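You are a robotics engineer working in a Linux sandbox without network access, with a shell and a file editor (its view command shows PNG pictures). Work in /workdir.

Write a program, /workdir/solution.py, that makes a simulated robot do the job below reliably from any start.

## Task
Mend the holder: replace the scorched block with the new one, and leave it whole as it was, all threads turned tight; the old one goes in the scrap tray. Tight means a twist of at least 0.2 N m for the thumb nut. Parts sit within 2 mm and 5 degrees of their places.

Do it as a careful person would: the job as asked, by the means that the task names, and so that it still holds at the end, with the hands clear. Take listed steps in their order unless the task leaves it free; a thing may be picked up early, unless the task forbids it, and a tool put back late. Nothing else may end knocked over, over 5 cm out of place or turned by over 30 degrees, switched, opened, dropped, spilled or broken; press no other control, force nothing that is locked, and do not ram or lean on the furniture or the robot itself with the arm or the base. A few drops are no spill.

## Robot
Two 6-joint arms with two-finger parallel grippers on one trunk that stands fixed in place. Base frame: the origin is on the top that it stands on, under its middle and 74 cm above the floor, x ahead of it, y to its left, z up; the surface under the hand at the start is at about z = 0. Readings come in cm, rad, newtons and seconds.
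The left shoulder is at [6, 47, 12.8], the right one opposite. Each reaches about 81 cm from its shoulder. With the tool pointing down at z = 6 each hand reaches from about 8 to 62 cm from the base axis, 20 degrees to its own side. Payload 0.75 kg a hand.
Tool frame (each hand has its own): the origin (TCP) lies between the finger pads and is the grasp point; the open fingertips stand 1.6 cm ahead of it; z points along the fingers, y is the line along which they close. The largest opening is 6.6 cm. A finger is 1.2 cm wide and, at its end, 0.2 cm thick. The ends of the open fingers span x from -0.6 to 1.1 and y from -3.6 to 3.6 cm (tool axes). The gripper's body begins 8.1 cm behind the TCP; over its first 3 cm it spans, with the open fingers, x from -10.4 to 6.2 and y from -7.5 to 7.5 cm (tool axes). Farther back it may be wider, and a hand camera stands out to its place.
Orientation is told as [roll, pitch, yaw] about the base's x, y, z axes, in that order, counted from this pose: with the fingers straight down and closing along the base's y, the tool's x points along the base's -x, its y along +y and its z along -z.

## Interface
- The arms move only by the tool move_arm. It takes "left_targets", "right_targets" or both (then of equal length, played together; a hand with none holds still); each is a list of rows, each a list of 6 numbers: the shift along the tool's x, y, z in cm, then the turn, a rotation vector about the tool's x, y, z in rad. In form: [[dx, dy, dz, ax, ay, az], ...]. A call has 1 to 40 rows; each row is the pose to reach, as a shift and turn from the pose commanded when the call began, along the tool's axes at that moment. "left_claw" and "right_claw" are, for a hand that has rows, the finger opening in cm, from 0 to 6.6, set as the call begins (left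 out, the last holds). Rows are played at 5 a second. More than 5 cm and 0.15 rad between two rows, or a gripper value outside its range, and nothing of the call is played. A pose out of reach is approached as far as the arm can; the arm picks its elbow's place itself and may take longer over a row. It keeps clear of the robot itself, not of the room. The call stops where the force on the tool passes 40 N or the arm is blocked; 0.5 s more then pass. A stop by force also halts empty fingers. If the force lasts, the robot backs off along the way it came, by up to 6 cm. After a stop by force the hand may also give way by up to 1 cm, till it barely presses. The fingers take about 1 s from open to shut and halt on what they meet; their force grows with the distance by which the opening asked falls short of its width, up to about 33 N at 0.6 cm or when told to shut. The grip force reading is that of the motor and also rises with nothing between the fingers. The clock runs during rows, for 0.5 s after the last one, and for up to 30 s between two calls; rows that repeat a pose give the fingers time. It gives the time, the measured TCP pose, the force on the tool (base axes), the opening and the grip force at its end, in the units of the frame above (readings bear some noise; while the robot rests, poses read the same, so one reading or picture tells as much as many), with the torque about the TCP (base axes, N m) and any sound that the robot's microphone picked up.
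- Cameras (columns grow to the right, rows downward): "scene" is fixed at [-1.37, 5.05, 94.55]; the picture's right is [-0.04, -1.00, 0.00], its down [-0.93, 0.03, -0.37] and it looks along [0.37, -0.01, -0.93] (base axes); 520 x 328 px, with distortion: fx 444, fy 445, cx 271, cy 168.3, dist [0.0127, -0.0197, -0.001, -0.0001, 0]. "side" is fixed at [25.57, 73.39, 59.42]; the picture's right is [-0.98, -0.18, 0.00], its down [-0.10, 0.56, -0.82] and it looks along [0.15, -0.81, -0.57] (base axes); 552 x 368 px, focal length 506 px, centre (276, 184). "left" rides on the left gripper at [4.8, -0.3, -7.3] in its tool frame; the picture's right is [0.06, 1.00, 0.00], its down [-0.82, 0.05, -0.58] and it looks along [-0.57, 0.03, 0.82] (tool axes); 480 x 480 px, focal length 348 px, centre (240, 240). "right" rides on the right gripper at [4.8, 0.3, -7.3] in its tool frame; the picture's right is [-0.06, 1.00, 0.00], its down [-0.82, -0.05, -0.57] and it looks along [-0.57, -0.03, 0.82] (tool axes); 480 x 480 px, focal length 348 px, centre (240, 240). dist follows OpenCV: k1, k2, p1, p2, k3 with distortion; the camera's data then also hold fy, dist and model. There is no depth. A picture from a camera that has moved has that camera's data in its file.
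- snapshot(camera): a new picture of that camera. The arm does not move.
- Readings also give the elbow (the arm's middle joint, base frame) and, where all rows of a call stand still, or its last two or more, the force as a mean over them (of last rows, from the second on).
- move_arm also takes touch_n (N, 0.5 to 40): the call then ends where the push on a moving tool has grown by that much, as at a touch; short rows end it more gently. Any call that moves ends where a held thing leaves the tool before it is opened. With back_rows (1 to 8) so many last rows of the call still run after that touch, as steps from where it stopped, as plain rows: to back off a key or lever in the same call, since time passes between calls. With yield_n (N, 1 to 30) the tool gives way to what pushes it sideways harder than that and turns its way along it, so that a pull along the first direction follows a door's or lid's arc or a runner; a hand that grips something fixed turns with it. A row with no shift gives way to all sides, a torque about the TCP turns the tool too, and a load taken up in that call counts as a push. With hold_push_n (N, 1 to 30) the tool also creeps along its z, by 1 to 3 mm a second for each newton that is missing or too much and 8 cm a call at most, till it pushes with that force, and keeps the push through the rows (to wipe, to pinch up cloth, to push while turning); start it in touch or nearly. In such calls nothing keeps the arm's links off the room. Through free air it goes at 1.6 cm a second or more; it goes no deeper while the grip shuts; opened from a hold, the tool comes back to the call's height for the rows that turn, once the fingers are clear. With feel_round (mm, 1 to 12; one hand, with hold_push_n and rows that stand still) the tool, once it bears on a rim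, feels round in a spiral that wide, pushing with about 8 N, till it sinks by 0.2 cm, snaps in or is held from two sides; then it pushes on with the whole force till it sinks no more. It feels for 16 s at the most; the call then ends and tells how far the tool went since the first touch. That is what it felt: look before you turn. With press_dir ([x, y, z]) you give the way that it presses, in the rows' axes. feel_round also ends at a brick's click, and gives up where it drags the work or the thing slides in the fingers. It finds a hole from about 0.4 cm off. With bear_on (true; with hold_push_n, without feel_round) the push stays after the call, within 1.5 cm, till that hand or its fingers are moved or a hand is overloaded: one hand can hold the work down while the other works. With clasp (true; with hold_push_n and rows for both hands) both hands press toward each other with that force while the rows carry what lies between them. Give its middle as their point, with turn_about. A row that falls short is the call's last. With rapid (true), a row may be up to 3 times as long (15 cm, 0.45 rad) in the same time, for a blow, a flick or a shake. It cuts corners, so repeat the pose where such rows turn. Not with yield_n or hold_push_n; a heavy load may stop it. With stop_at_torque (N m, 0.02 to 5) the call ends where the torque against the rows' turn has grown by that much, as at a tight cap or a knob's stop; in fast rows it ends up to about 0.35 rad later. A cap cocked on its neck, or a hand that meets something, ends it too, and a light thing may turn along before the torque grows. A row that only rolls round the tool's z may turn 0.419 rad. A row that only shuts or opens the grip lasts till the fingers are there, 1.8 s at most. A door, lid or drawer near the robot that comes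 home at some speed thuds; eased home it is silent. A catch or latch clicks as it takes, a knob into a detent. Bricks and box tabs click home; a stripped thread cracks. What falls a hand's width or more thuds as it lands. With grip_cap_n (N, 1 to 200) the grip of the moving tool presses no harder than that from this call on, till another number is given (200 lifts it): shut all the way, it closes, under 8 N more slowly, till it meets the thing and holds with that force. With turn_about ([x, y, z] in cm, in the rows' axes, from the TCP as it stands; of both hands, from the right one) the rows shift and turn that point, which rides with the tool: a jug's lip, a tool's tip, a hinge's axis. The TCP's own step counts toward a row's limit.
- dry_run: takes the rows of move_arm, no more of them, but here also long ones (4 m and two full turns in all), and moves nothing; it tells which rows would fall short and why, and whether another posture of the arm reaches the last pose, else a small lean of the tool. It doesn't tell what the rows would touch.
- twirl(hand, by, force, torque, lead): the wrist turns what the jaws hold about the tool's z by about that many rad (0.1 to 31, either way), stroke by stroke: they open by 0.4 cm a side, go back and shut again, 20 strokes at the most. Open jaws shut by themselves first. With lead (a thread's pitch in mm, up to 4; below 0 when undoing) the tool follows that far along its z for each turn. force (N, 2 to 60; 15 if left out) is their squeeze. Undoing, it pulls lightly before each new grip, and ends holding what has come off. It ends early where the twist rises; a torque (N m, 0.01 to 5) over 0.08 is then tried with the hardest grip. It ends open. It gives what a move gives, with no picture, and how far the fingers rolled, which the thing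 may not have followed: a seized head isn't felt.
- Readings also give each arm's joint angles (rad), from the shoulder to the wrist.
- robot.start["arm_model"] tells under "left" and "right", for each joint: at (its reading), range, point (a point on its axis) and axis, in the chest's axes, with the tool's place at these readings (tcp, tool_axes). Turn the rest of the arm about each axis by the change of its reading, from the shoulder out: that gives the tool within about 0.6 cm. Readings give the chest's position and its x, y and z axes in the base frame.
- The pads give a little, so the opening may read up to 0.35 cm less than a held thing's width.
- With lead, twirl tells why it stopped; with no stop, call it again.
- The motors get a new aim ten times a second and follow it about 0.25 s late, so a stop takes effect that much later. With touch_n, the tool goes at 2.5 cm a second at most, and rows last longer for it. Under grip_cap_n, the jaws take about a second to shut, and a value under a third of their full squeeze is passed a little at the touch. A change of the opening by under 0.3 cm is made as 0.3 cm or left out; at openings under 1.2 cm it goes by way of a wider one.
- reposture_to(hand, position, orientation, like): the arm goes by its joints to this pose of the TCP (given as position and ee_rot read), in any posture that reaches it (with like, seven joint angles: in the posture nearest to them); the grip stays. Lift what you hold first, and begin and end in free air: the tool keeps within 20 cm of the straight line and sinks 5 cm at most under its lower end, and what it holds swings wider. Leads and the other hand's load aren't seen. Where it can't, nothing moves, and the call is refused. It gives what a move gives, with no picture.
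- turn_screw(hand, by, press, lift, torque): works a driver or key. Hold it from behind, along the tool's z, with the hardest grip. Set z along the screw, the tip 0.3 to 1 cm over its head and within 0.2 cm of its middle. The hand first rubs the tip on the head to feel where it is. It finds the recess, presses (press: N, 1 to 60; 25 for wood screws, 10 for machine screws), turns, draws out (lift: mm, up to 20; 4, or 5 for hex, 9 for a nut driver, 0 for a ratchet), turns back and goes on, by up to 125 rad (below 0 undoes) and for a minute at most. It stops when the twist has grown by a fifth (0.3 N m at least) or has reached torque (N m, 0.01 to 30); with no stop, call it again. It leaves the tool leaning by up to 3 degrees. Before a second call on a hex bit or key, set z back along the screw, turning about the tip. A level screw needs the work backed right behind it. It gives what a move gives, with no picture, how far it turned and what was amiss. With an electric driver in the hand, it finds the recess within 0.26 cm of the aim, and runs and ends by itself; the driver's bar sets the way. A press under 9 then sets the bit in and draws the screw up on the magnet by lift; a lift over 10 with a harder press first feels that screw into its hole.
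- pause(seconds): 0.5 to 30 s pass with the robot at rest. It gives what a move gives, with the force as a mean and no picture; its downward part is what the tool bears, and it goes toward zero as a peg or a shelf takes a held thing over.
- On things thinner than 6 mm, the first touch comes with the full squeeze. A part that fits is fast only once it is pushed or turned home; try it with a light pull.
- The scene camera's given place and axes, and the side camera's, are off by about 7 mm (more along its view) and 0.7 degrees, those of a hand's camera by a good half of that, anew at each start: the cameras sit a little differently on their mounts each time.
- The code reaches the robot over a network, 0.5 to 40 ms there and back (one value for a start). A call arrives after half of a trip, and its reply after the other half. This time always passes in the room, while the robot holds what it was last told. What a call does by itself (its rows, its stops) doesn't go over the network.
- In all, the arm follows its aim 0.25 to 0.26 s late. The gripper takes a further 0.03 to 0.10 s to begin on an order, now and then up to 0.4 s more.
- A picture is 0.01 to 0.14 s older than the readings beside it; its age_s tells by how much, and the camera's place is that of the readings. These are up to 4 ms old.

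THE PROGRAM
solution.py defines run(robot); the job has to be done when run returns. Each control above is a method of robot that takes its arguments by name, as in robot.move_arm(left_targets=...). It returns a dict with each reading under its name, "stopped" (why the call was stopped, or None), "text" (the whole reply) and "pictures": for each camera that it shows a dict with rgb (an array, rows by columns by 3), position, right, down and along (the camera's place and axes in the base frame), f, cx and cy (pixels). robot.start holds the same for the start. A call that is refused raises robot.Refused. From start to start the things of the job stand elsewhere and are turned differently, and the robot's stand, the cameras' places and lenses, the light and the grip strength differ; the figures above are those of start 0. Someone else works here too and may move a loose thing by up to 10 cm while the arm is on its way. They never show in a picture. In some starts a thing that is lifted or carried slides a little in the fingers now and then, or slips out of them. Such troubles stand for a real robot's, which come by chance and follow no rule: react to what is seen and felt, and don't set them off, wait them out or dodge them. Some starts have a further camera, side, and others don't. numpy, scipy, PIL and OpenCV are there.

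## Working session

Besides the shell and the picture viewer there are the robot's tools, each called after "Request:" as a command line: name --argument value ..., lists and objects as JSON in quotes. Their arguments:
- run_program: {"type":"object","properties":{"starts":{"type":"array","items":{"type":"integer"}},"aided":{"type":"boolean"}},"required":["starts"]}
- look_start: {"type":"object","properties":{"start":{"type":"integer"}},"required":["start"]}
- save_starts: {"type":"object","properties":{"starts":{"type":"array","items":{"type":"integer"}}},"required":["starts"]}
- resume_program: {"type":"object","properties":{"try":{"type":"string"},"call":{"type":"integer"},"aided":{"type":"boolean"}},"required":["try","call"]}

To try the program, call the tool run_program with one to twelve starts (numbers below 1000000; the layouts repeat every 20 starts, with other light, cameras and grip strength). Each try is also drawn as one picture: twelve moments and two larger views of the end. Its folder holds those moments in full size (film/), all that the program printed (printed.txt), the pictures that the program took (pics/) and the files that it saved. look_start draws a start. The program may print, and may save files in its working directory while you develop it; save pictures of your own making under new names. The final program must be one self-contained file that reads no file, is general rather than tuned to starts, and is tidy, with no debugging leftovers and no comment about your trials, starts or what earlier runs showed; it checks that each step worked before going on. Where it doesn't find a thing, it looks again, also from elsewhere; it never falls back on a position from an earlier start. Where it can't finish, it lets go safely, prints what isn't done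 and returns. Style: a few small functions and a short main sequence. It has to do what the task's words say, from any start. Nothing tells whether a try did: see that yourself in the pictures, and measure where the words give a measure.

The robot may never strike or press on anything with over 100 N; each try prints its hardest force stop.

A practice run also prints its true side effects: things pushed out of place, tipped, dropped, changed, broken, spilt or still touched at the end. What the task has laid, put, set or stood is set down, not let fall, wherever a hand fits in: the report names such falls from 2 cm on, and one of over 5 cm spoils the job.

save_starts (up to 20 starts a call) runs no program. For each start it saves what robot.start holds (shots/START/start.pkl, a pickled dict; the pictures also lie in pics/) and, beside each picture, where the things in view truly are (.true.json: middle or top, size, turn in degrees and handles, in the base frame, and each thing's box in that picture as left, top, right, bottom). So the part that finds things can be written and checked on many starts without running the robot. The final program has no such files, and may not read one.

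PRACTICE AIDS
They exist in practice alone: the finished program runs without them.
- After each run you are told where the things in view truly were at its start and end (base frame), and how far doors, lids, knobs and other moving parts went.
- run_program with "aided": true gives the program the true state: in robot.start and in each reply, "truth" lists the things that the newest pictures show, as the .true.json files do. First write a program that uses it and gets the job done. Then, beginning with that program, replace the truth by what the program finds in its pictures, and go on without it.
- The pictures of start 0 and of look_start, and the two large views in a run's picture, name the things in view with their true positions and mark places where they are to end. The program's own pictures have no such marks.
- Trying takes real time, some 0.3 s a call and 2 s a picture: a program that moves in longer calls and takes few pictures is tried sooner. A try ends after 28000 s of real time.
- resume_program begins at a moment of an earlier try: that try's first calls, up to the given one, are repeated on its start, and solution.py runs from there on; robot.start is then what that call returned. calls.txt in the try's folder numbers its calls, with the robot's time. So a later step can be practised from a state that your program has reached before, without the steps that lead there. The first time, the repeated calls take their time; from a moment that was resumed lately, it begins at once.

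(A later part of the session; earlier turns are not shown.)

```bash
cd /workdir && cat src/60_steps.py dev/foot.py
```

```text
# ---------------------------------------------------------------- handling a part

def straddle(bench, part, goals=(), leaning=False):
    """Put open fingers round a part. Gives the arm and the goal, or None if no arm reaches both."""
    arm = None
    for _ in range(3):
        chosen = bench.choose(part, goals, leaning)
        if chosen is None:
            return None
        above = raised(part.place @ chosen[1], 5)
        if chosen[0] is arm and norm(gap(above, arm.tool())[3:]) < 0.8:
            break
        arm = chosen[0]
        bench.travel(arm, above, claw=6.6)
        refine(bench, arm, part)
    arm, grip, goal = chosen
    bench.expect_free(arm, arm.go(raised(part.place @ grip, 2.5), claw=min(part.width(grip) + 1.2, 6.6)))
    refine(bench, arm, part)
    if norm(gap(part.place @ grip, arm.tool())[3:]) > 0.5:
        raise Trouble(f"the {part.name} has turned")
    bench.expect_free(arm, arm.settle(raised(part.place @ grip, 2), (0.15, 0.15, 0.3)))
    bench.expect_free(arm, arm.settle(part.place @ grip, (0.06 if part.shape is NUT else 0.12, 0.12, 0.1)))
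    return arm, goal


def scout(bench, part):
    """Look at a lying part from well above, with the hand that is best placed for it."""
    options = []
    for arm in bench.arms:
        lift = bench.headroom(arm)
        for yaw, ahead, lean in itertools.product(np.arange(-3, 4) * 0.6, (-1.5, 1.5), (0, 0.55, -0.55, 0.55j, -0.55j)):
            T = pose((*part.place[:2, 3], 1), (lean.real, lean.imag, 0)) @ spin(yaw) @ pose((ahead, 0, 8)) @ DOWN
            T, turned = raised(T, lift([raised(T, -3)])), abs(yaw - 1.2 * np.sin(2 * len(part.refuted)))
            if arm.reaches(T, 0):
                options.append((T[2, 3] + turned + ahead + 16 * abs(lean) + 0.2 * apart(T, pose(arm.pivots[1])), arm, T))
    if not options:
        part.refute()
        raise Trouble(f"the {part.name} is out of reach")
    _, arm, T = min(options, key=lambda option: option[0])
    bench.travel(arm, T, claw=6.6)
    refine(bench, arm, part, anew=True)


def refine(bench, arm, part, anew=False):
    """Correct a part's place from the hand camera."""
    if part.seated:
        part.place = raised(bench.sight_holder(arm) @ part.seat, part.rise)
    elif not (bench.sight(arm, part, anew) or not anew and bench.sight(arm, part, True)):
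        part.refute()
        raise Trouble(f"the {part.name} is not where it was")


def grasp(arm, part):
    """Shut the fingers and check that the part is between them; gives the grip."""
    arm.jaws(0)
    grip = inv(part.place) @ arm.tool()
    if abs(arm.get("width") - part.width(grip)) > 0.4:
        raise Trouble(f"the fingers missed the {part.name}")
    return grip


def lift(bench, arm, part, grip, height=None):
    """Draw a grasped part straight up, by default until it is free."""
    height = height or 1.2 + part.depth * part.seated
    arm.part, arm.grip, start, seated = part, grip, arm.tool(), part.seated
    part.seated, part.place = False, None
    for dz in np.linspace(0, height, int(height / 1.2) + 2)[1:]:
        bench.expect_free(arm, arm.glide(raised(start, dz), pace=0.5, free=False, touch_n=25))
    if (arm.tool() - start)[2, 3] < 0.3 * height:
        part.seated = seated
        release(arm, start @ inv(grip))
        raise Trouble(f"the {part.name} is stuck")
    bench.look(arm)


def stand_up(bench, part):
    """Put a toppled part back on its foot. The hand leans one way to take it and the other way to set it down,
    which gives most of a quarter turn; where there is no room for that, the part is first laid elsewhere."""
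    for _ in range(4):
        if upright(part.place):
            return
        for tilt in np.radians([0, 15, 90, 105]):
            goals = [part.resting(spot @ pitch(angle) @ turn, 0) for spot in bench.turning_spots(part)
                     for angle in {tilt, -tilt} for turn in spins(4)]
            chosen = straddle(bench, part, [T for T in goals if carried(T, part.shape.hull)[:, 2].max() < 6], leaning=True)
            if chosen:
                break
        else:
            raise Trouble(f"there is no room to take the toppled {part.name}")
        lift(bench, chosen[0], part, grasp(chosen[0], part))
        set_down(bench, *chosen)
        scout(bench, part)
    raise Trouble(f"the {part.name} does not stay upright")


def pick(bench, part, goals=()):
    """Pick a part up with an arm that reaches one of the goals; if need be, it is first moved to a better place."""
    for _ in range(3):
        if not part.seated:
            scout(bench, part)
            stand_up(bench, part)
        chosen = straddle(bench, part, goals)
        if chosen:
            lift(bench, chosen[0], part, grasp(chosen[0], part))
            return chosen
        arm, _ = straddle(bench, part) or straddle(bench, part, leaning=True) or (None, None)
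        if arm is None:
            break
        lift(bench, arm, part, grasp(arm, part))
        park(bench, arm, [a for a in bench.arms if any(a.reaches(goal @ grip) for goal in goals for grip in part.grips)][:1])
    raise Trouble(f"the {part.name} is out of reach")


def release(arm, place):
    """Stop pressing, let go of the held part, which stays at this place, and draw back."""
    part, arm.part = arm.part, None
    part.place = place
    arm.glide(arm.tool(), free=False)
    arm.jaws(part.width(arm.grip) + 1.2)
    arm.glide(raised(arm.tool(), 3))


def set_down(bench, arm, place, level=0.0):
    """Lower the held part until it stands, and let go."""
    part = arm.part
    bench.travel(arm, raised(place, 1.5) @ arm.grip)
    bench.look(arm)
    bench.expect_free(arm, arm.settle(raised(place, 0.6) @ arm.grip, (0.2, 0.2, 0.3)))
    arm.glide(raised(place, -1.2) @ arm.grip, pace=0.25, free=False, touch_n=4)
    bench.expect_free(arm, None)
    if (arm.tool() @ inv(arm.grip))[2, 3] > place[2, 3] + 0.8:
        bench.taboo.append(place)
        raise Trouble(f"something lies where the {part.name} was to go")
    part.level = level
    release(arm, part.resting(arm.tool() @ inv(arm.grip), level))


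def park(bench, arm, users=()):
    set_down(bench, arm, bench.free_spot(arm, users))


def aside(attempt):
    """Offsets of the aim that spiral outward from try to try."""
    return pose(0.1 * attempt ** 0.5 * np.array([np.cos(2.4 * attempt), np.sin(2.4 * attempt), 0]))


def press(bench, arm, target):
    """Lower the held part toward a tool pose, stirring it under a push where it sticks; gives the height left."""
    left = (arm.tool() - target)[2, 3]
    for _ in range(7):
        before = left
        arm.glide(raised(target, max(left - 0.8, -0.3)), pace=0.3, free=False)
        if (arm.tool() - target)[2, 3] > max(before - 0.45, 0.15):
            arm.bear(target, 9)
            arm.stir()
        bench.expect_free(arm, None)
        left = (arm.tool() - target)[2, 3]
        say('press', round(left, 2), mmdeg(gap(target, arm.tool())), arm.get('wrist_force'))
        if left < 0.15 or before - left < 0.15:
            break
    return left


def insert(bench, arm, turn):
    """Lower the held part into its seat, turned so, and let go."""
    part = arm.part
    bench.travel(arm, raised(bench.holder @ part.seat @ turn, part.depth + 1.3) @ arm.grip)
    for attempt in range(6):
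        seat = bench.sight_holder(arm) @ part.seat @ turn
        target = aside(attempt) @ seat @ arm.grip
        bench.expect_free(arm, arm.settle(raised(target, part.depth + 0.4), (0.06, 0.06, 0.2)))
        if press(bench, arm, target) < 0.45:
            part.seated = True
            return release(arm, seat)
        arm.glide(raised(target, part.depth + 0.8), pace=0.5, free=False)
    raise Trouble(f"the {part.name} does not go onto its seat")


# ---------------------------------------------------------------- turning a nut

STROKE, TIGHT, WRIST_FRICTION = 5.2, 0.2, 0.05
LEAD = PITCH * STROKE / 2 / np.pi


def turn(arm, nut, angle, **options):
    """One stroke with a new grip; positive angles screw on. Tells whether the nut resisted."""
    arm.jaws(3.6)
    arm.roll(-angle / 2 - arm.wrist())
    target = nut.place @ nut.grips[0]
    arm.settle(target @ spin(heading(inv(target) @ arm.tool())), (0.08, 0.12, 0.12), tries=4)
    grasp(arm, nut)
    stopped = arm.roll(angle, PITCH * angle / 2 / np.pi, **options)
    if stopped and "torque" not in stopped:
        raise Trouble("the fingers lost a thumb nut while turning it")
    step = np.clip(nut.rise - PITCH * angle / 2 / np.pi, 0, nut.depth) - nut.rise
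    nut.place, nut.rise = raised(nut.place, step), nut.rise + step
    say('turn', angle, round(nut.rise, 2), arm.get('wrist_torque')[2], arm.get('grip_force'), truth_near(arm, nut))
    return bool(stopped) or arm.get("wrist_torque")[2] > 0.15


def held_fast(arm):
    """Pull lightly at the grasped nut; a nut that is on its thread does not follow."""
    start = arm.tool()
    arm.glide(raised(start, 0.7), pace=0.35, free=False)
    fast = (arm.tool() - start)[2, 3] + 0.03 * arm.get("wrist_force")[2] < 0.15
    say('pull', round((arm.tool() - start)[2, 3], 2), arm.get('wrist_force'))
    if fast:
        arm.glide(start, free=False)
    return fast


def start_thread(bench, nut):
    """Bring a lying nut onto its stud and turn it until the thread holds it."""
    arm, _ = pick(bench, nut, [bench.holder @ nut.seat @ turn for turn in nut.turns])
    bench.travel(arm, raised(bench.holder @ nut.seat, nut.depth + 2) @ spin(heading(arm.tool() @ inv(arm.grip))) @ arm.grip)
    for attempt in range(5):
        bench.expect_free(arm, arm.roll(-STROKE / 2 - arm.wrist()))
        seat, held = bench.sight_holder(arm) @ nut.seat, inv(arm.grip)
        say('grip', held[:3, 3], np.degrees(held[:2, 2]))
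        if norm(held[:2, 2]) > 0.12 or norm(held[:3, 3] - (0, 0, 2.1)) > 0.55:
            raise Trouble("a thumb nut sits askew in the fingers")
        target = aside(attempt) @ seat @ spin(heading(inv(seat) @ arm.tool() @ DOWN)) @ DOWN @ pose(-held[:3, 3])
        bench.expect_free(arm, arm.settle(raised(target, nut.depth + 0.35), (0.05, 0.05, 0.2)))
        arm.glide(raised(target, nut.depth - 0.25), pace=0.25, free=False)
        arm.bear(target, 9)
        say('down', mmdeg(gap(target, arm.tool())), arm.get('wrist_force'), truth_near(arm, nut))
        bench.expect_free(arm, arm.roll(STROKE, LEAD))
        if held_fast(arm):
            arm.part, nut.seated, nut.rise = None, True, nut.depth - LEAD
            nut.place = raised(seat, nut.rise)
            return arm
        arm.glide(raised(arm.tool(), 0.4), free=False)
    raise Trouble("a thumb nut does not catch its thread")


# ---------------------------------------------------------------- steps of the job

def locate(bench):
    bench.holder = bench.find_holder()
    for part in bench.parts:
        part.place = bench.holder @ part.seat if part.seated else None


def calibrate(bench, arm):
    """Fit the fingers, then the holder from several sides, leaning the tool where it is far."""
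    bench.survey()
    arm.forget()
    fingers, good, axis = 0, 0, np.cross(bench.holder[:3, 3] - arm.pivots[1], (0, 0, 1))
    for x, y, z, yaw, tilt in [(-2, 2, 11, 0, 0), (0, 9, 9, -1.5, 0), (3, 3, 9, -2.8, 0), (-1, 0, 6.5, 0, 0), (0, 3, 10, 0, 0.45)]:
        view = pose((x, y * arm.outward, z), (0, 0, yaw * arm.outward)) @ pitch(tilt) @ DOWN
        leaned = [nudged(raised(bench.holder, 3), np.r_[0, 0, 0, axis / norm(axis) * lean]) @ view for lean in np.arange(0, 0.7, 0.1)]
        target = next((T for T in leaned if arm.reaches(T, 3)), None)
        if target is not None:
            bench.travel(arm, target, claw=6.6)
            fingers += fingers < 2 and arm.learn_mount()
            good += arm.learn_from(bench.holder_shape(), bench.holder)
    if good < 3 or not fingers:
        raise Trouble(f"the {arm.side} hand camera does not find the holder")


def reach_nut(bench, nut):
    chosen = straddle(bench, nut)
    if chosen is None:
        raise Trouble("a thumb nut is out of reach")
    return chosen[0]


def unscrew(bench, nut):
    bench.survey(nut)
    if nut.seated:
        arm = reach_nut(bench, nut)
        for _ in range(12):
            turn(arm, nut, -STROKE)
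            if nut.rise > nut.depth - 2.5 * LEAD and not held_fast(arm):
                lift(bench, arm, nut, nut.grips[0], 0.7)
                return park(bench, arm)
        raise Trouble("a thumb nut does not come off")
    clear_away(bench, nut)


def clear_away(bench, part):
    """Move a part that is on the holder to the table."""
    bench.survey(part)
    if part.seated or part.level > 1:
        park(bench, pick(bench, part)[0])


def in_tray(bench):
    return (np.abs((inv(bench.tray.place) @ bench.old.place)[:2, 3]) < TRAY.size[:2] / 2 - 1).all()


def scrap(bench):
    """Put the scorched block into the tray."""
    block, tray = bench.old, bench.tray
    bench.survey(block, tray)
    if not in_tray(bench):
        arm, goal = pick(bench, block, [raised(tray.place @ turn, TRAY_FLOOR) for turn in spins(4)])
        bench.travel(arm, raised(goal, 5) @ arm.grip)
        inside = inv(tray.place) @ goal
        refine(bench, arm, tray)
        set_down(bench, arm, levelled(tray.place @ inside, TRAY_FLOOR), TRAY_FLOOR)
        bench.survey(block, tray)
    if not in_tray(bench):
        raise Trouble("the scorched block is not in the tray")


def fit(bench, part):
    """Put the new block or the nest onto its seat."""
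    bench.survey(part)
    arm, goal = pick(bench, part, [bench.holder @ part.seat @ turn for turn in part.turns])
    insert(bench, arm, inv(bench.holder @ part.seat) @ goal)
    if not bench.sits(arm, part):
        raise Trouble(f"the {part.name} does not sit in its place")


def tighten(arm, nut):
    """Short strokes at the hardest grip; long ones would let the fingers walk off the stopped nut."""
    twists = []
    while len(twists) < 2 or len(twists) < 5 and max(twists) < 1.7 * TIGHT:
        if not turn(arm, nut, 0.45) and twists and max(twists) < TIGHT:
            break
        twists.append(arm.get("wrist_torque")[2])
    return max(twists) > TIGHT + WRIST_FRICTION


def screw_on(bench, nut):
    bench.survey(nut)
    arm = reach_nut(bench, nut) if nut.seated else start_thread(bench, nut)
    tight = any(turn(arm, nut, STROKE, stop_at_torque=0.12) and tighten(arm, nut) for _ in range(12))
    arm.jaws(3.6)
    arm.glide(raised(arm.tool(), 3))
    if not (tight and bench.sits(arm, nut)):
        raise Trouble("a thumb nut is not down tight")


def inspect(bench):
    bench.find_holder()
    scrap(bench)


def let_go(bench):
    """Set down what the hands hold, open them and take them out of the way."""
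    for arm in bench.arms:
        for _ in range(3):
            try:
                if arm.part:
                    park(bench, arm)
            except Trouble as trouble:
                print("While setting down:", trouble)
        if arm.part:
            arm.glide(raised(arm.tool(), -arm.tool()[2, 3]), pace=0.5, free=False, touch_n=4)
            release(arm, arm.tool() @ inv(arm.grip))
        elif arm.tool()[2, 3] < 10:
            arm.glide(arm.tool(), free=False)
            arm.jaws(max(arm.get("width") + 1, 3.6))
            arm.glide(raised(arm.tool(), 3))


def withdraw(bench):
    let_go(bench)
    for arm in bench.arms:
        bench.rest(arm)


def attempt(bench, step, *things):
    """Do a step, starting it afresh after trouble; tells whether it worked."""
    for count in range(7):
        try:
            if count:
                let_go(bench)
            step(bench, *things)
            return True
        except Exception as trouble:
            print("Trouble:", trouble)
    return False


def run(robot):
    bench = Bench(robot)
    steps = [("find the holder", locate),
             ("calibrate the arms", calibrate, *bench.arms),
             ("take off the thumb nuts", unscrew, *bench.nuts),
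             ("take off the nest", clear_away, bench.nest),
             ("scrap the scorched block", scrap),
             ("fit the new block", fit, bench.new),
             ("fit the nest", fit, bench.nest),
             ("screw the thumb nuts on tight", screw_on, *bench.nuts),
             ("check the result", inspect)]
    while steps:
        _, step, *things = steps[0]
        if not all([attempt(bench, step, thing) for thing in things] or [attempt(bench, step)]):
            break
        steps.pop(0)
    attempt(bench, withdraw)
    print("Not done: " + "; ".join(step[0] for step in steps) if steps else "The holder is mended.")

# ======== development only
import pickle, sys, time, traceback, functools
np.set_printoptions(precision=2, suppress=True, linewidth=170)
class Log:
    def __init__(s, robot):
        s.r=robot; s.start=robot.start; s.Refused=robot.Refused; s.log=[('start',{},robot.start)]; s.notes=[]; s.text=[]
    def __getattr__(s,name):
        f=getattr(s.r,name)
        def g(**k):
            o=f(**k); s.log.append((name,k,o))
            if o.get('stopped'): say('STOP',o['stopped'].split(';')[0].replace('stopped in ','').replace('the force on the tool changed by as much as was asked','touch'))
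            snd=[l for l in o.get('text','').split('\n') if 'sound' in l.lower() or 'heard' in l.lower()]
            if snd: say('SOUND',snd[0][:100])
            return o
        return g
    def save(s):
        for n,k,o in s.log:
            for p in o.get('pictures',{}).values():
                if 'rgb' in p: p['png']=cv2.imencode('.png',p.pop('rgb'))[1]
        pickle.dump(s.log,open('log.pkl','wb')); pickle.dump(s.notes,open('notes.pkl','wb')); open('trace.txt','w').write('\n'.join(s.text)+'\n')
LOG=None
def say(*a): LOG.text.append(' '.join(map(str,('[%d]'%(len(LOG.log)-1),)+a)))
def mmdeg(v): return np.r_[v[:3]*10,np.degrees(v[3:])].round(1)
def true_things(name):
    for n,k,o in LOG.log[::-1]:
        if 'truth' in o and o.get('pictures'):
            return [(t['centre'],t['yaw'],t['tilt']) for t in o['truth'] if t['name']==name and 'centre' in t]
    return []
def truth_near(arm,part):
    if 'truth' not in LOG.start: return ''
    arm.picture(); T=arm.tool()
    return [x for x in true_things('thumb nut') if np.hypot(x[0][0]-T[0,3],x[0][1]-T[1,3])<4]
QUIET=[]
_find=View.find
def _find2(s,shape,guess,*a):
    out=_find(s,shape,guess,*a); say(' find',type(shape).__name__,round(out[2],2),mmdeg(twist(inv(guess)@out[0]))); return out
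View.find=_find2
_look=Bench.look
def _look2(s,arm):
    QUIET.append(1)
    try: return _look(s,arm)
    finally: QUIET.pop()
Bench.look=_look2
_pm=Part.match; RANKS=[]
def _pm2(s,view,camera,T,level):
    QUIET.append(1)
    try: out=_pm(s,view,camera,T,level)
    finally: QUIET.pop()
    RANKS.append(out+(camera,level)); return out
Part.match=_pm2
_sight0=Bench.sight
def _sight1(s,arm,part,anew):
    RANKS.clear(); t=time.process_time(); before=part.place; ok=_sight0(s,arm,part,anew); RANKS.sort(key=lambda f:-f[0]); b=RANKS[0]
    tilt=lambda f: round(np.degrees(np.arccos(np.clip(f[2][2,2],-1,1)))); other=[f for f in RANKS if abs(tilt(f)-tilt(b))>15][:1]
    say(' sight',part.name,*['%.2f %.2f tilt %d |'%(f[0],f[1],tilt(f)) for f in [b]+other],carried(b[2],part.shape.middle),'cpu %.0f'%(time.process_time()-t))
    LOG.notes.append(('sight',len(LOG.log)-1,View(list(LOG.log[-1][2]['pictures'].values())[0]).outline(part.shape,inv(b[3])@b[2])[1],b[0],b[3],before,part.name)); return ok
Bench.sight=_sight1
_fit=View.fit
def _fit2(s,shape,guess,d,*a,**k):
    out=_fit(s,shape,guess,d,*a,**k)
    name={id(NUT):'nut',id(NEST):'nest',id(BLOCK):'block',id(TRAY):'tray'}.get(id(shape),type(shape).__name__)
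    LOG.notes.append(('fit',len(LOG.log)-1,s.outline(shape,out[0])[1],out[2],out[0],guess,name))
    if not a and 'start' not in k and not QUIET: say(' fit',name,round(out[2],2),mmdeg(twist(inv(guess)@out[0])))
    return out
View.fit=_fit2
_share=View.share
def _share2(s,*a):
    out=_share(s,*a); (QUIET or say(' share',round(out,2))); return out
View.share=_share2
def _traced(f):
    @functools.wraps(f)
    def g(*a,**k):
        say('>',f.__name__,*[getattr(x,'name',None) or getattr(x,'side',None) for x in a if isinstance(x,(Part,Arm))])
        try: return f(*a,**k)
        except Trouble as t:
            if not getattr(t,'told',0): say('TROUBLE',t); print('[%d]'%(len(LOG.log)-1),end=' '); t.told=1
            raise
        except Exception as t:
            if not getattr(t,'told',0): say('ERROR',traceback.format_exc()); print('ERROR',traceback.format_exc()[-300:]); t.told=1
            raise
    return g
for _n in 'calibrate straddle pick set_down insert unscrew screw_on scrap fit clear_away inspect let_go start_thread stand_up scout'.split():
    if _n in globals(): globals()[_n]=_traced(globals()[_n])
Bench.survey=_traced(Bench.survey)
_run=run
def run(robot):
    global LOG
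    LOG=Log(robot)
    try: _run(LOG)
    except Trouble: pass
    except Exception: say(traceback.format_exc()); print(traceback.format_exc()[-400:])
    finally: LOG.save()
```

```bash
cd /workdir && sed -n 1,75p src/50_bench.py
```

```text
# ---------------------------------------------------------------- the bench and what is on it

def hand_points(opening, thickness=1.0):
    """Points on the open fingers and on the underside of the gripper and its camera, in the tool frame."""
    fingers = [(x, side * (opening / 2 + y), 1.66 - up) for up in (0, 0.6, 1.2, 2, 3, 4.5, 6, 8) for side in (1, -1)
               for x in np.linspace(-0.16 - 0.37 * up, 0.83 + 0.2 * up, 3) for y in (0, (0.17 + 0.43 * up) * thickness)]
    body = [(x, y, -8.1) for x in np.linspace(-10.4, 6.2, 9) for y in np.linspace(-7.5, 7.5, 9)]
    return np.array(fingers + body + [(7.5, y, -7) for y in (-2, 0, 2)])


def levelled(T, z=None):
    return pose((*T[:2, 3], T[2, 3] if z is None else z), (0, 0, heading(T)))


def upright(T):
    return T[2, 2] > 0.98


def spins(count):
    return [spin(2 * np.pi * k / count) for k in range(count)]


def apart(A, B):
    return norm((A - B)[:2, 3])


def aligned(T, turns, like):
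    """Of the equivalent turns of T, the one that heads most nearly like that pose."""
    return max((T @ turn for turn in turns), key=lambda U: U[:3, 0] @ like[:3, 0])


class Part:
    """A loose thing, which looks the same at each of its turns about z.

    seat is its pose on the holder, depth how far it sinks into that, and rise how far above it a nut now is.
    """

    def __init__(self, name, shape, colour, turns, seat=(0, 0, 0), depth=0.0, grip_height=0.0, grip_turns=0, seated=True):
        self.name, self.shape, self.colour, self.turns = name, shape, colour, spins(turns)
        self.seat, self.depth, self.seated = pose(seat), depth, seated
        self.place, self.last, self.level, self.rise, self.refuted = None, pose(), 0.0, 0.0, []
        self.grips = [pose((0, 0, grip_height)) @ turn @ DOWN for turn in spins(grip_turns)]

    def lose(self):
        self.last, self.place = self.place, None

    def refute(self):
        self.refuted.append(self.place)
        self.lose()

    def width(self, grip):
        """The part's size between the fingers of a tool at this pose in its frame."""
        return np.ptp(rim(self.shape.solids[-1], 0)[0] @ grip[:3, 1])

    def leaning_grips(self):
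        """Grips from all round, for a part that is toppled or hard to get at."""
        grips = [pose(self.shape.middle) @ turn @ pitch(angle) @ pose((-0.3, 0, -short))
                 for turn in spins(4) for angle in np.radians(np.arange(7.5, 360, 15)) for short in (1.0, 1.6)]
        return [grip for grip in grips if not self.shape.holds(carried(grip, hand_points(self.width(grip) + 0.4))).any()]

    def resting(self, T, level):
        """The pose like T at which the part rests at this level."""
        return levelled(T, level) if upright(T) else raised(T, level - carried(T, self.shape.hull)[:, 2].min())

    def lies(self):
        """The ways in which the part may lie or lean after a fall; a block's other way up is left to match()."""
        place = pose(carried(self.place, self.shape.middle)) @ spin(heading(self.place @ spin(np.pi / 2)) - np.pi / 2)
        turns, most = {NUT: (spins(1), 180), BLOCK: (spins(4)[:2], 90), NEST: (spins(2), 180), TRAY: (spins(1), 0)}[self.shape]
        return [place @ inv(turn) @ pitch(angle) @ turn @ pose(-self.shape.middle)
                for turn in turns for angle in np.radians(np.arange(0, most + 1, 22.5))]

    def match(self, view, camera, T, level):
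        """Fit the part as resting at this level, tipped like T. Gives a rank, the share of edges that match and the pose."""
        angles = range(-15, 16, 3) if self.shape in (NEST, TRAY) else range(0, 360, 360 if self.shape is NUT and abs(T[2, 2]) > 0.98 else 6)
        about, top, eye = pose(carried(T, self.shape.middle)), self.shape.size * (0, 0, 0.8), camera[:3, 3]
```

```bash
cd /workdir && cat src/30_vision.py src/35_map.py; ls dev; cat dev/t.sh dev/calls.py dev/settles.py dev/lag.py; ls runs | tail -30
```

```text
# ---------------------------------------------------------------- fitting shapes to hand pictures

def camera_pose(picture):
    T = pose(picture["position"])
    T[:3, :3] = Rotation.from_matrix(np.c_[picture["right"], picture["down"], picture["along"]]).as_matrix()
    return T


def colours(rgb, seen=True):
    """Masks of the colours that matter, judged against the table's, which is the median of all that is greyish."""
    logs, table = np.log(rgb.astype(np.float32) + 8), seen & (np.ptp(rgb, axis=2) < 0.25 * rgb.max(2)) & (rgb.max(2) > 50)
    red, green, blue = np.moveaxis(logs - np.median(logs[table], 0), -1, 0)
    light, tint = (red + green + blue) / 3, (red - green) + 1j * (green - blue)
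    hue = np.where(np.abs(tint) > 0.25, np.angle(tint, deg=True), np.nan)
    return {"table": (light > -0.6) & (light < 0.22) & (np.abs(tint) < 0.12), "white": (light > 0.22) & np.isnan(hue),
            "red": np.abs(hue) < 20, "brown": np.abs(hue - 39) < 18, "brass": np.abs(hue - 80) < 22,
            "blue": np.abs(hue + 120) < 30, "black": light < -1.1}


class View:
    """One hand picture. Poses passed to it are in the camera's frame."""

    def __init__(self, picture):
        self.rgb, self.focal = picture["rgb"], picture["f"]
        self.centre = np.array([picture["cx"], picture["cy"]]) - 0.5
        lab = cv2.cvtColor(self.rgb.astype(np.float32) / 255, cv2.COLOR_RGB2Lab)
        self.lab = cv2.GaussianBlur(lab * np.float32([2.2, 1.5, 1.5]), (0, 0), 0.7)
        self.masks, self.free = colours(self.rgb), np.zeros(self.rgb.shape[:2], np.uint8)
        self.free[4:-4, 4:-4] = 1

    def pixels(self, points):
        return points[..., :2] / np.maximum(points[..., 2:], 0.5) * self.focal + self.centre

    def cover(self, outline, margin=5):
        """Leave out the part of the picture within this outline."""
        outline = [np.int32(np.round(outline))]
        cv2.fillPoly(self.free, outline, 0)
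        cv2.polylines(self.free, outline, True, 0, 2 * margin)

    def cover_fingers(self, tool, width):
        for chain in Fingers(width).chains:
            p = self.pixels(carried(tool, chain))
            outer, inner = p[1] + 6 * (p[0] - p[1]), p[3] + 4 * (p[4] - p[3])
            self.cover(np.vstack([outer, p[1:4], inner, (outer[0], inner[1])]))

    def silhouette(self, shape, T):
        return cv2.convexHull(np.int32(np.round(self.pixels(carried(T, shape.hull)))))[:, 0]

    def share(self, mask, shape, T):
        """How much of the shape's silhouette lies in this mask."""
        inside = cv2.fillConvexPoly(np.zeros_like(self.free), self.silhouette(shape, T), 1) & self.free
        return mask[inside > 0].sum() / max(inside.sum(), 1)

    def outline(self, shape, T):
        """The shape's visible edge points, their pixels and the edges' normals in the picture."""
        points, tangents = shape.edges(inv(T)[:3, 3])
        pixels = self.pixels(carried(T, points))
        run = self.pixels(carried(T, points + 0.02 * tangents)) - pixels
        return points, pixels, np.c_[run[:, 1], -run[:, 0]] / (norm(run)[:, None] + 1e-9)

    def is_free(self, pixels):
        column, row = np.clip(np.int32(np.round(pixels)), 0, np.array(self.free.shape[::-1]) - 1).T
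        return self.free[row, column] > 0

    def nearest_edges(self, pixels, normals, reach):
        """How far along each normal the strongest edge lies, and a weight for it."""
        steps = np.arange(-reach - 1.5, reach + 1.6, 0.5)
        along = normals[:, None, None, ::-1] * (1, -1) * np.array([-2.0, 0.0, 2.0])[:, None]
        grid = pixels[:, None, None] + normals[:, None, None] * steps[:, None, None] + along
        colours = cv2.remap(self.lab, grid.reshape(len(pixels), -1, 2).astype(np.float32), None, cv2.INTER_LINEAR,
                            borderMode=cv2.BORDER_REPLICATE).reshape(len(pixels), len(steps), 3, 3).mean(2)
        slope, steps = norm(colours[:, 4:] - colours[:, :-4]), steps[2:-2]
        peaks = (slope[:, 1:-1] >= slope[:, :-2]) & (slope[:, 1:-1] >= slope[:, 2:])
        best = np.argmax(peaks * (np.sqrt(slope) * np.exp(-0.5 * (steps / reach) ** 2))[:, 1:-1], 1) + 1
        before, peak, after = (slope[np.arange(len(best)), best + k] for k in (-1, 0, 1))
        offsets = steps[best] + np.clip(0.25 * (before - after) / np.minimum(before - 2 * peak + after, -1e-6), -0.5, 0.5)
        usable = peaks.any(1) & (peak > 5) & self.is_free(pixels + normals * offsets[:, None])
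        return offsets, usable * np.minimum(peak / 20, 1)

    def fit(self, shape, guess, doubt, reaches=(8, 6, 4, 3, 2, 2), start=None):
        """Refine a pose whose covariance, in the shape's own axes, is doubt.

        Gives the pose, the information that the picture holds on it, and the share of edges that match.
        """
        T, prior = guess if start is None else start, inv(doubt)
        for reach in reaches:
            points, pixels, normals = self.outline(shape, T)
            free = self.is_free(pixels)
            if free.sum() < 15:
                return guess, np.zeros((6, 6)), 0.0
            points, pixels, normals = points[free], pixels[free], normals[free]
            offsets, weights = self.nearest_edges(pixels, normals, reach)
            q = carried(T, points)
            pull = np.c_[normals, -(normals * q[:, :2]).sum(1) / q[:, 2]] * self.focal / q[:, 2:] @ T[:3, :3]
            J, step, drift = np.c_[pull, np.cross(points, pull)], np.zeros(6), twist(inv(guess) @ T)
            for _ in range(5):
                misses = offsets - J @ step
                trust = weights / (1 + (4 * misses / reach) ** 2) / (1 + reach / 2) ** 2
                information = J.T @ (J * trust[:, None])
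                step = np.linalg.solve(information + prior, J.T @ (trust * offsets) - prior @ drift)
            T = T @ pose(step[:3], step[3:])
        return T, information, np.mean((weights > 0) & (np.abs(misses) < 1))

    def search(self, shape, guesses, reach):
        """Slide each guess over the picture by up to reach pixels; gives (slid, guess) pairs, the best match first."""
        smooth = cv2.GaussianBlur(self.lab, (0, 0), 1.6)
        gx, gy = cv2.Sobel(smooth, -1, 1, 0) / 8, cv2.Sobel(smooth, -1, 0, 1) / 8
        across = [norm(gx * np.cos(a) + gy * np.sin(a)) for a in np.arange(8) * np.pi / 8]
        maps = [np.pad(np.clip(across[k] - across[k - 4], 0, 5) * self.free, 2 * reach) for k in range(8)]
        size, found = 2 * reach + 1, []
        for T in guesses:
            _, pixels, normals = self.outline(shape, T)
            slants = np.int32(np.round(np.arctan2(normals[:, 1], normals[:, 0]) * 8 / np.pi)) % 8
            score = np.zeros((size, size), np.float32)
            for (x, y), k in zip(np.int32(np.round(pixels)) + reach, slants):
                if 0 <= min(x, y) and max(x, y) + size <= len(maps[k]):
                    score += maps[k][y:y + size, x:x + size]
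            shift = np.array(cv2.minMaxLoc(score)[3]) - reach
            middle = np.median(pixels, 0) - self.centre
            swing = Rotation.align_vectors([np.r_[middle + shift, self.focal]], [np.r_[middle, self.focal]])[0]
            found.append((score.max() / np.sqrt(len(pixels)), pose(turn=swing.as_rotvec()) @ T, T))
        return [f[1:] for f in sorted(found, key=lambda f: -f[0])]

    def find(self, shape, guess, doubt, reach):
        """Like fit, for a pose that may be far off: the best fit from several likely poses."""
        steps = np.random.default_rng(0).multivariate_normal(np.zeros(6), doubt, 50)
        starts = [T for T, _ in self.search(shape, [guess @ pose(step[:3], step[3:]) for step in steps], reach)[:5]]
        fits = [self.fit(shape, guess, doubt, (16, 12, 8, 6, 4, 3, 2, 2), start) for start in [guess] + starts]
        return max(fits, key=lambda fit: fit[2] * np.trace(fit[1]) ** 0.1)


def doubt(*sigmas):
    """A covariance from three sigmas in cm and three in degrees."""
    return np.diag(np.r_[sigmas[:3], np.radians(sigmas[3:])] ** 2)


def root(information):
    values, axes = np.linalg.eigh(information)
    return np.sqrt(np.maximum(values, 0))[:, None] * axes.T


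# ---------------------------------------------------------------- the table from above

CELL, LEAFLET_WIDTH = 0.25, 42
GRID = np.dstack(np.meshgrid(np.arange(0, 66, CELL), np.arange(-60, 60, CELL), indexing="ij"))


def cells(points):
    index = np.int32(np.round((points[..., :2] - GRID[0, 0]) / CELL))
    return tuple(np.moveaxis(np.clip(index, 0, np.array(GRID.shape[:2]) - 1), -1, 0))


def morph(image, operation, radius):
    size = 2 * round(radius / CELL) + 1
    return cv2.morphologyEx(np.float32(image), operation, cv2.getStructuringElement(cv2.MORPH_ELLIPSE, (size, size)))


def depth_in(mask):
    return cv2.distanceTransform(np.uint8(mask), cv2.DIST_L2, 5) * CELL


def blobs(mask):
    return cv2.findContours(np.uint8(mask), cv2.RETR_EXTERNAL, cv2.CHAIN_APPROX_SIMPLE)[0]


def filled(mask, least_area=0):
    large = [blob for blob in blobs(mask) if cv2.contourArea(blob) * CELL ** 2 >= least_area]
    return cv2.drawContours(np.zeros(mask.shape, np.uint8), large, -1, 1, -1) > 0


def relief(solids, T):
    """The height map of these boxes at this pose."""
    heights = np.zeros(GRID.shape[:2], np.float32)
    for solid in sorted(solids, key=lambda s: s[4]):
        corners = carried(T, np.vstack([rim(solid, z, 0.4)[0] for z in solid[3:5]]))
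        cv2.fillConvexPoly(heights, cv2.convexHull(np.c_[cells(corners)[::-1]]), corners[:, 2].max())
    return heights


class Plan:
    """Any camera's picture, redrawn as a map of the table's colours."""
    LEVEL = 2.0

    def __init__(self, picture, camera, holder=None):
        self.eye = camera[:3, 3]
        points = carried(inv(camera), np.dstack([GRID, np.full(GRID.shape[:2], self.LEVEL)]))
        lens = np.array([[picture["f"], 0, picture["cx"]], [0, picture.get("fy", picture["f"]), picture["cy"]], [0, 0, 1]])
        pixels = cv2.projectPoints(points.reshape(-1, 3), np.zeros(3), np.zeros(3), lens, picture.get("dist"))[0]
        pixels = np.float32(pixels).reshape(GRID.shape) - 0.5
        self.seen = (points[..., 2] > 0.6 * norm(points)) & (pixels > 1).all(2) & (pixels < np.array(picture["rgb"].shape[1::-1]) - 2).all(2)
        self.rgb = cv2.remap(picture["rgb"], pixels, None, cv2.INTER_LINEAR)
        self.masks = {name: mask & self.seen for name, mask in colours(self.rgb, self.seen).items()}
        self.holder = np.zeros_like(self.seen) if holder is None else morph(relief(BASE.solids, holder), cv2.MORPH_DILATE, 0.5) > 0
        things = np.any([mask for name, mask in self.masks.items() if name not in ("table", "black")], 0) & ~self.holder
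        loose = morph(things & ~filled(things, 100) | self.masks["red"], cv2.MORPH_DILATE, 1) > 0
        clutter = self.seen & ~self.masks["table"] & ~self.holder & ~loose
        self.furniture = filled(morph(filled(morph(clutter, cv2.MORPH_CLOSE, 1)), cv2.MORPH_OPEN, 2.5), 220)

    def furniture_heights(self):
        """Furniture is as high as a bin, but for the white leaflet, which leans back from its front edge."""
        white = morph(self.masks["white"] & (depth_in(~self.furniture) < 1.2), cv2.MORPH_CLOSE, 1)
        sheet = max(blobs(white), key=cv2.contourArea, default=None)
        if sheet is None or cv2.contourArea(cv2.convexHull(sheet)) * CELL ** 2 < 100:
            return np.minimum(2 * depth_in(self.furniture), 27)
        hull = cv2.approxPolyDP(cv2.convexHull(sheet), 1 / CELL, True)
        corners = hull[:, 0, ::-1] * CELL + GRID[0, 0]
        a, b = max(zip(corners, np.roll(corners, -1, 0)), key=lambda ends: ends[1][1] - ends[0][1])
        along = (b - a) / norm(b - a)
        if depth_in(self.seen)[cells(a)] < depth_in(self.seen)[cells(b)]:
            middle = b - along * max(norm(b - a), LEAFLET_WIDTH) / 2
        else:
            middle = a + along * max(norm(b - a), LEAFLET_WIDTH) / 2
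        leaflet = np.clip(1.45 * (GRID - middle) @ (along[1], -along[0]), 0, 27)
        leaflet[np.abs((GRID - middle) @ along) > max(norm(b - a), LEAFLET_WIDTH) / 2 + 1] = 0
        bins = self.furniture & (depth_in(cv2.fillConvexPoly(np.ones_like(white), hull, 0)) > 2.5)
        return np.maximum(leaflet, 10.5 * bins)

    def candidates(self, colour, size):
        """Poses of the patches that have this colour and about this size, the best first."""
        mask = self.masks[colour] & (depth_in(~self.furniture) > 0.6) & ~(self.holder & (colour == "white"))
        found = []
        for blob in blobs(morph(morph(mask, cv2.MORPH_CLOSE, 0.5), cv2.MORPH_OPEN, 0.5)):
            corners = cv2.boxPoints(cv2.minAreaRect(blob))[:, ::-1] * CELL + GRID[0, 0]
            short, long = sorted(np.diff(corners[:3], axis=0), key=norm)
            misfit = np.abs(np.log((norm(np.array([short, long])) + CELL) / size[:2])).max()
            ray = np.r_[corners.mean(0), self.LEVEL] - self.eye
            place = self.eye + ray * (0.7 * size[2] - self.eye[2]) / ray[2]
            if misfit < 0.6:
                found.append((misfit, pose((*place[:2], 0), (0, 0, np.arctan2(-long[0], long[1])))))
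        return [T for _, T in sorted(found, key=lambda f: f[0])]

    def find_holder(self):
        """The holder's pose, from a blue plate with a brass nut at each end."""
        nuts = [T[:3, 3] for T in self.candidates("brass", (2.6, 2.6, 7.2))]
        for nest in self.candidates("blue", (4.4, 14, 6)):
            for a, b in itertools.permutations(nuts, 2):
                if b[1] > a[1] and abs(norm(b - a) - np.ptp(STUDS)) < 1 and norm((a + b) / 2 - nest[:3, 3]) < 2:
                    return pose((a + b) / 2, (0, 0, np.arctan2(a[0] - b[0], b[1] - a[1])))
        return None


base.py
best.py
blk.py
cal.py
cal1.pkl
cal1.py
cal2.py
calls.py
col1.py
droop.py
drop.py
e1.py
e2.py
e3.py
e4.py
e5.py
e6.py
ed.py
fallen.py
fing.py
fits.py
foot.py
fric.py
fric2.py
fric3.py
fric4.py
geo0.py
geo1.py
geo2.py
geo3.py
geo4.py
geo5.py
geo6.py
held.py
lag.py
lean.py
map1.py
map2.py
map3.py
map4.py
pins.py
pins2.py
probe.py
settles.py
sheet.py
stiff.py
summ.py
t.sh
z.py
#!/bin/sh
awk -v a=$2 -v b=$3 '{n=substr($1,2)+0} n>=a&&n<=b' /workdir/runs/$1/trace.txt | cut -c1-130
import sys; sys.path.insert(0,'/workdir/dev')
from sheet import *
np.set_printoptions(precision=2,suppress=True,linewidth=200)
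log=load(sys.argv[1])
for i in range(int(sys.argv[2]),min(len(log),int(sys.argv[3])+1)):
    n,k,o=log[i]
    if n=='snapshot': print(i,'snap',k['camera']); continue
    s=k.get('hand') or ('left' if 'left_targets' in k else 'right'); r=k.get(s+'_targets',[[0]*6])
    opt={a.replace(s+'_',''):b for a,b in k.items() if 'targets' not in a and a!='hand'}
    print(i,s[0],len(r),np.array(r[-1]),opt or '','P',o[s+'_position'],'j6',o[s+'_joint angles'][6],'F',o[s+'_wrist_force'],'Tz',o[s+'_wrist_torque'][2],'w',o[s+'_width'],(o['stopped'] or '')[11:60])
import sys,glob,pickle,numpy as np,itertools
for d in sorted(sum([glob.glob(f'/workdir/runs/{int(a):03d}_*') for a in sys.argv[1:]],[])):
    log=pickle.load(open(d+'/log.pkl','rb'))
    for s in('left','right'):
        runs=[len(list(g)) for key,g in itertools.groupby(log,key=lambda e:e[1].get('touch_n')==12 and s+'_targets' in e[1]) if key]
        if runs: print(d[-7:],s[0],'n',len(runs),'mean %.1f'%np.mean(runs),'>=8:',sum(r>=8 for r in runs),end=' | ')
    print()
import sys,glob,pickle; sys.path.insert(0,'/workdir')
from solution import *
np.set_printoptions(precision=1,suppress=True,linewidth=200)
def replay(d):
    log=pickle.load(open(d+'/log.pkl','rb'))
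    class R:
        start=log[0][2]
        def move_arm(s,**k): return s.o
    r=R(); arms={s:Arm(r,s) for s in ('left','right')}; stops={s:0 for s in arms}
    for i,(n,k,o) in enumerate(log):
        if n=='reposture_to': a=arms[k['hand']]; a.reply=o; a.command=a.reading(); stops[k['hand']]+=1
        if n!='move_arm': continue
        s='left' if 'left_targets' in k else 'right'; a=arms[s]; r.o=o; st=a.play(k[s+'_targets']); stops[s]+=bool(st)
        J=a.forward(a.joints())[1]; g=gap(a.command,a.reading())
        yield i,s,stops[s],np.linalg.solve(J,g)*1000,g,st,k,o
if __name__=='__main__':
    L=[];M=[]
    for d in glob.glob('/workdir/runs/020_start*'):
        for i,s,n,lag,g,st,k,o in replay(d):
            if o[s+'_position'][2]>8 and not st: (M if n else L).append(lag)
    for X in L,M: print(len(X)); print(np.percentile(X,[1,10,50,90,99],axis=0))
    for i,s,n,lag,g,st,k,o in replay('/workdir/runs/023_start40'):
        if s=='left' and (266<=i<=269 or 308<=i<=312 or 348<=i<=353): print(i,lag,g[:3],np.degrees(g[3:]),(st or '')[:260])
020_start49
020_start52
020_start53
020_start55
020_start56
020_start57
020_start59
021_start43
021_start55
021_start57
021_start59
022_start59
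023_start40
023_start43
023_start46
023_start52
023_start55
023_start59
024_start60
024_start61
024_start62
024_start63
024_start64
024_start65
024_start66
024_start67
024_start68
024_start69
024_start70
024_start71
```

```bash
cd /workdir && sed -n 72,100p src/50_bench.py; for d in runs/024_start*; do echo $d; cat $d/printed.txt | head -20; done; grep -n "is stuck" runs/024_*/trace.txt
```

```text
    def match(self, view, camera, T, level):
        """Fit the part as resting at this level, tipped like T. Gives a rank, the share of edges that match and the pose."""
        angles = range(-15, 16, 3) if self.shape in (NEST, TRAY) else range(0, 360, 360 if self.shape is NUT and abs(T[2, 2]) > 0.98 else 6)
        about, top, eye = pose(carried(T, self.shape.middle)), self.shape.size * (0, 0, 0.8), camera[:3, 3]
        guesses = [inv(camera) @ about @ spin(angle) @ inv(about) @ self.resting(T, level) for angle in np.radians(angles)]
        slid, guess = (camera @ U for U in view.search(self.shape, guesses, 70)[0])
        ray = carried(slid, top) - eye
        guess[:3, 3] += eye + ray * (carried(guess, top)[2] - eye[2]) / ray[2] - carried(guess, top)
        leaning, axes = np.abs(guess[2, :3]).max() < 0.98, np.kron(np.eye(2), guess[:3, :3])
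        tilt = 10 if leaning else 0.5 if upright(guess) else 2
        seen, _, match = view.fit(self.shape, inv(camera) @ guess, axes.T @ doubt(0.5, 0.5, 0.3, tilt, tilt, 5) @ axes)
        match *= view.share(view.masks[self.colour], self.shape, seen) > 0.25
        pins = 0.0
        if self.shape is BLOCK:
            mask = view.masks["brass" if self.colour == "white" else "black"]
            pins, seen = max(((1.5 * min(view.share(mask, PINS, U), 0.2) + 0.02 * (camera @ U)[2, 2], U)
                              for U in (seen, seen @ pose(2 * BLOCK.middle) @ DOWN)), key=lambda way: way[0])
        return match + pins - 0.12 * leaning + 0.03 * (camera @ seen)[2, 2], match, camera @ seen


class Bench:
    """Both arms, and where everything is believed to be."""

    def __init__(self, robot):
        self.robot, self.arms = robot, [Arm(robot, "left"), Arm(robot, "right")]
        self.holder, self.plan, self.taboo = None, None, []
        self.nuts = [Part("thumb nut", NUT, "brass", 8, (0, y, 3.8), STUD_TOP - 3.8, 2.0, 8) for y in STUDS]
        self.nest = Part("nest", NEST, "blue", 1, (0, 0, 2.4), STUD_TOP - 2.4, 3.4, 2)
        self.old = Part("scorched block", BLOCK, "brown", 2, (0, 0, 1.4), 1.0, 3.0, 4)
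runs/024_start60
[356] Trouble: the thumb nut is stuck
[378] Trouble: the thumb nut is stuck
[401] Trouble: the thumb nut is stuck
The holder is mended.
runs/024_start61
[107] Trouble: the thumb nut slipped out of the fingers
The holder is mended.
runs/024_start62
[313] Trouble: the thumb nut is stuck
[338] Trouble: the thumb nut slipped out of the fingers
[356] Trouble: the thumb nut is not where it was
[376] Trouble: the thumb nut is not in sight
[395] Trouble: the thumb nut is not in sight
[414] Trouble: the thumb nut is not in sight
[433] Trouble: the thumb nut is not in sight
Not done: screw the thumb nuts on tight; check the result
runs/024_start63
[253] Trouble: the new block is stuck
[324] Trouble: the nest is stuck
[343] Trouble: the nest is stuck
The holder is mended.
runs/024_start64
The holder is mended.
runs/024_start65
The holder is mended.
runs/024_start66
[251] Trouble: the new block is not where it was
The holder is mended.
runs/024_start67
[248] Trouble: the new block is stuck
The holder is mended.
runs/024_start68
[267] Trouble: the new block is not where it was
The holder is mended.
runs/024_start69
[245] Trouble: the scorched block is not where it was
The holder is mended.
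runs/024_start70
[293] Trouble: the nest is stuck
[315] Trouble: the nest is stuck
[373] Trouble: the thumb nut is stuck
[393] Trouble: the thumb nut is stuck
[413] Trouble: the thumb nut is stuck
[434] Trouble: the thumb nut is stuck
The holder is mended.
runs/024_start71
[165] Trouble: the thumb nut is stuck
The holder is mended.
runs/024_start60/trace.txt:137:[356] TROUBLE the thumb nut is stuck
runs/024_start60/trace.txt:149:[378] TROUBLE the thumb nut is stuck
runs/024_start60/trace.txt:161:[401] TROUBLE the thumb nut is stuck
runs/024_start62/trace.txt:127:[313] TROUBLE the thumb nut is stuck
runs/024_start63/trace.txt:90:[253] TROUBLE the new block is stuck
runs/024_start63/trace.txt:119:[324] TROUBLE the nest is stuck
runs/024_start63/trace.txt:130:[343] TROUBLE the nest is stuck
runs/024_start67/trace.txt:89:[248] TROUBLE the new block is stuck
runs/024_start70/trace.txt:106:[293] TROUBLE the nest is stuck
runs/024_start70/trace.txt:117:[315] TROUBLE the nest is stuck
runs/024_start70/trace.txt:148:[373] TROUBLE the thumb nut is stuck
runs/024_start70/trace.txt:160:[393] TROUBLE the thumb nut is stuck
runs/024_start70/trace.txt:172:[413] TROUBLE the thumb nut is stuck
runs/024_start70/trace.txt:184:[434] TROUBLE the thumb nut is stuck
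runs/024_start71/trace.txt:53:[165] TROUBLE the thumb nut is stuck
```

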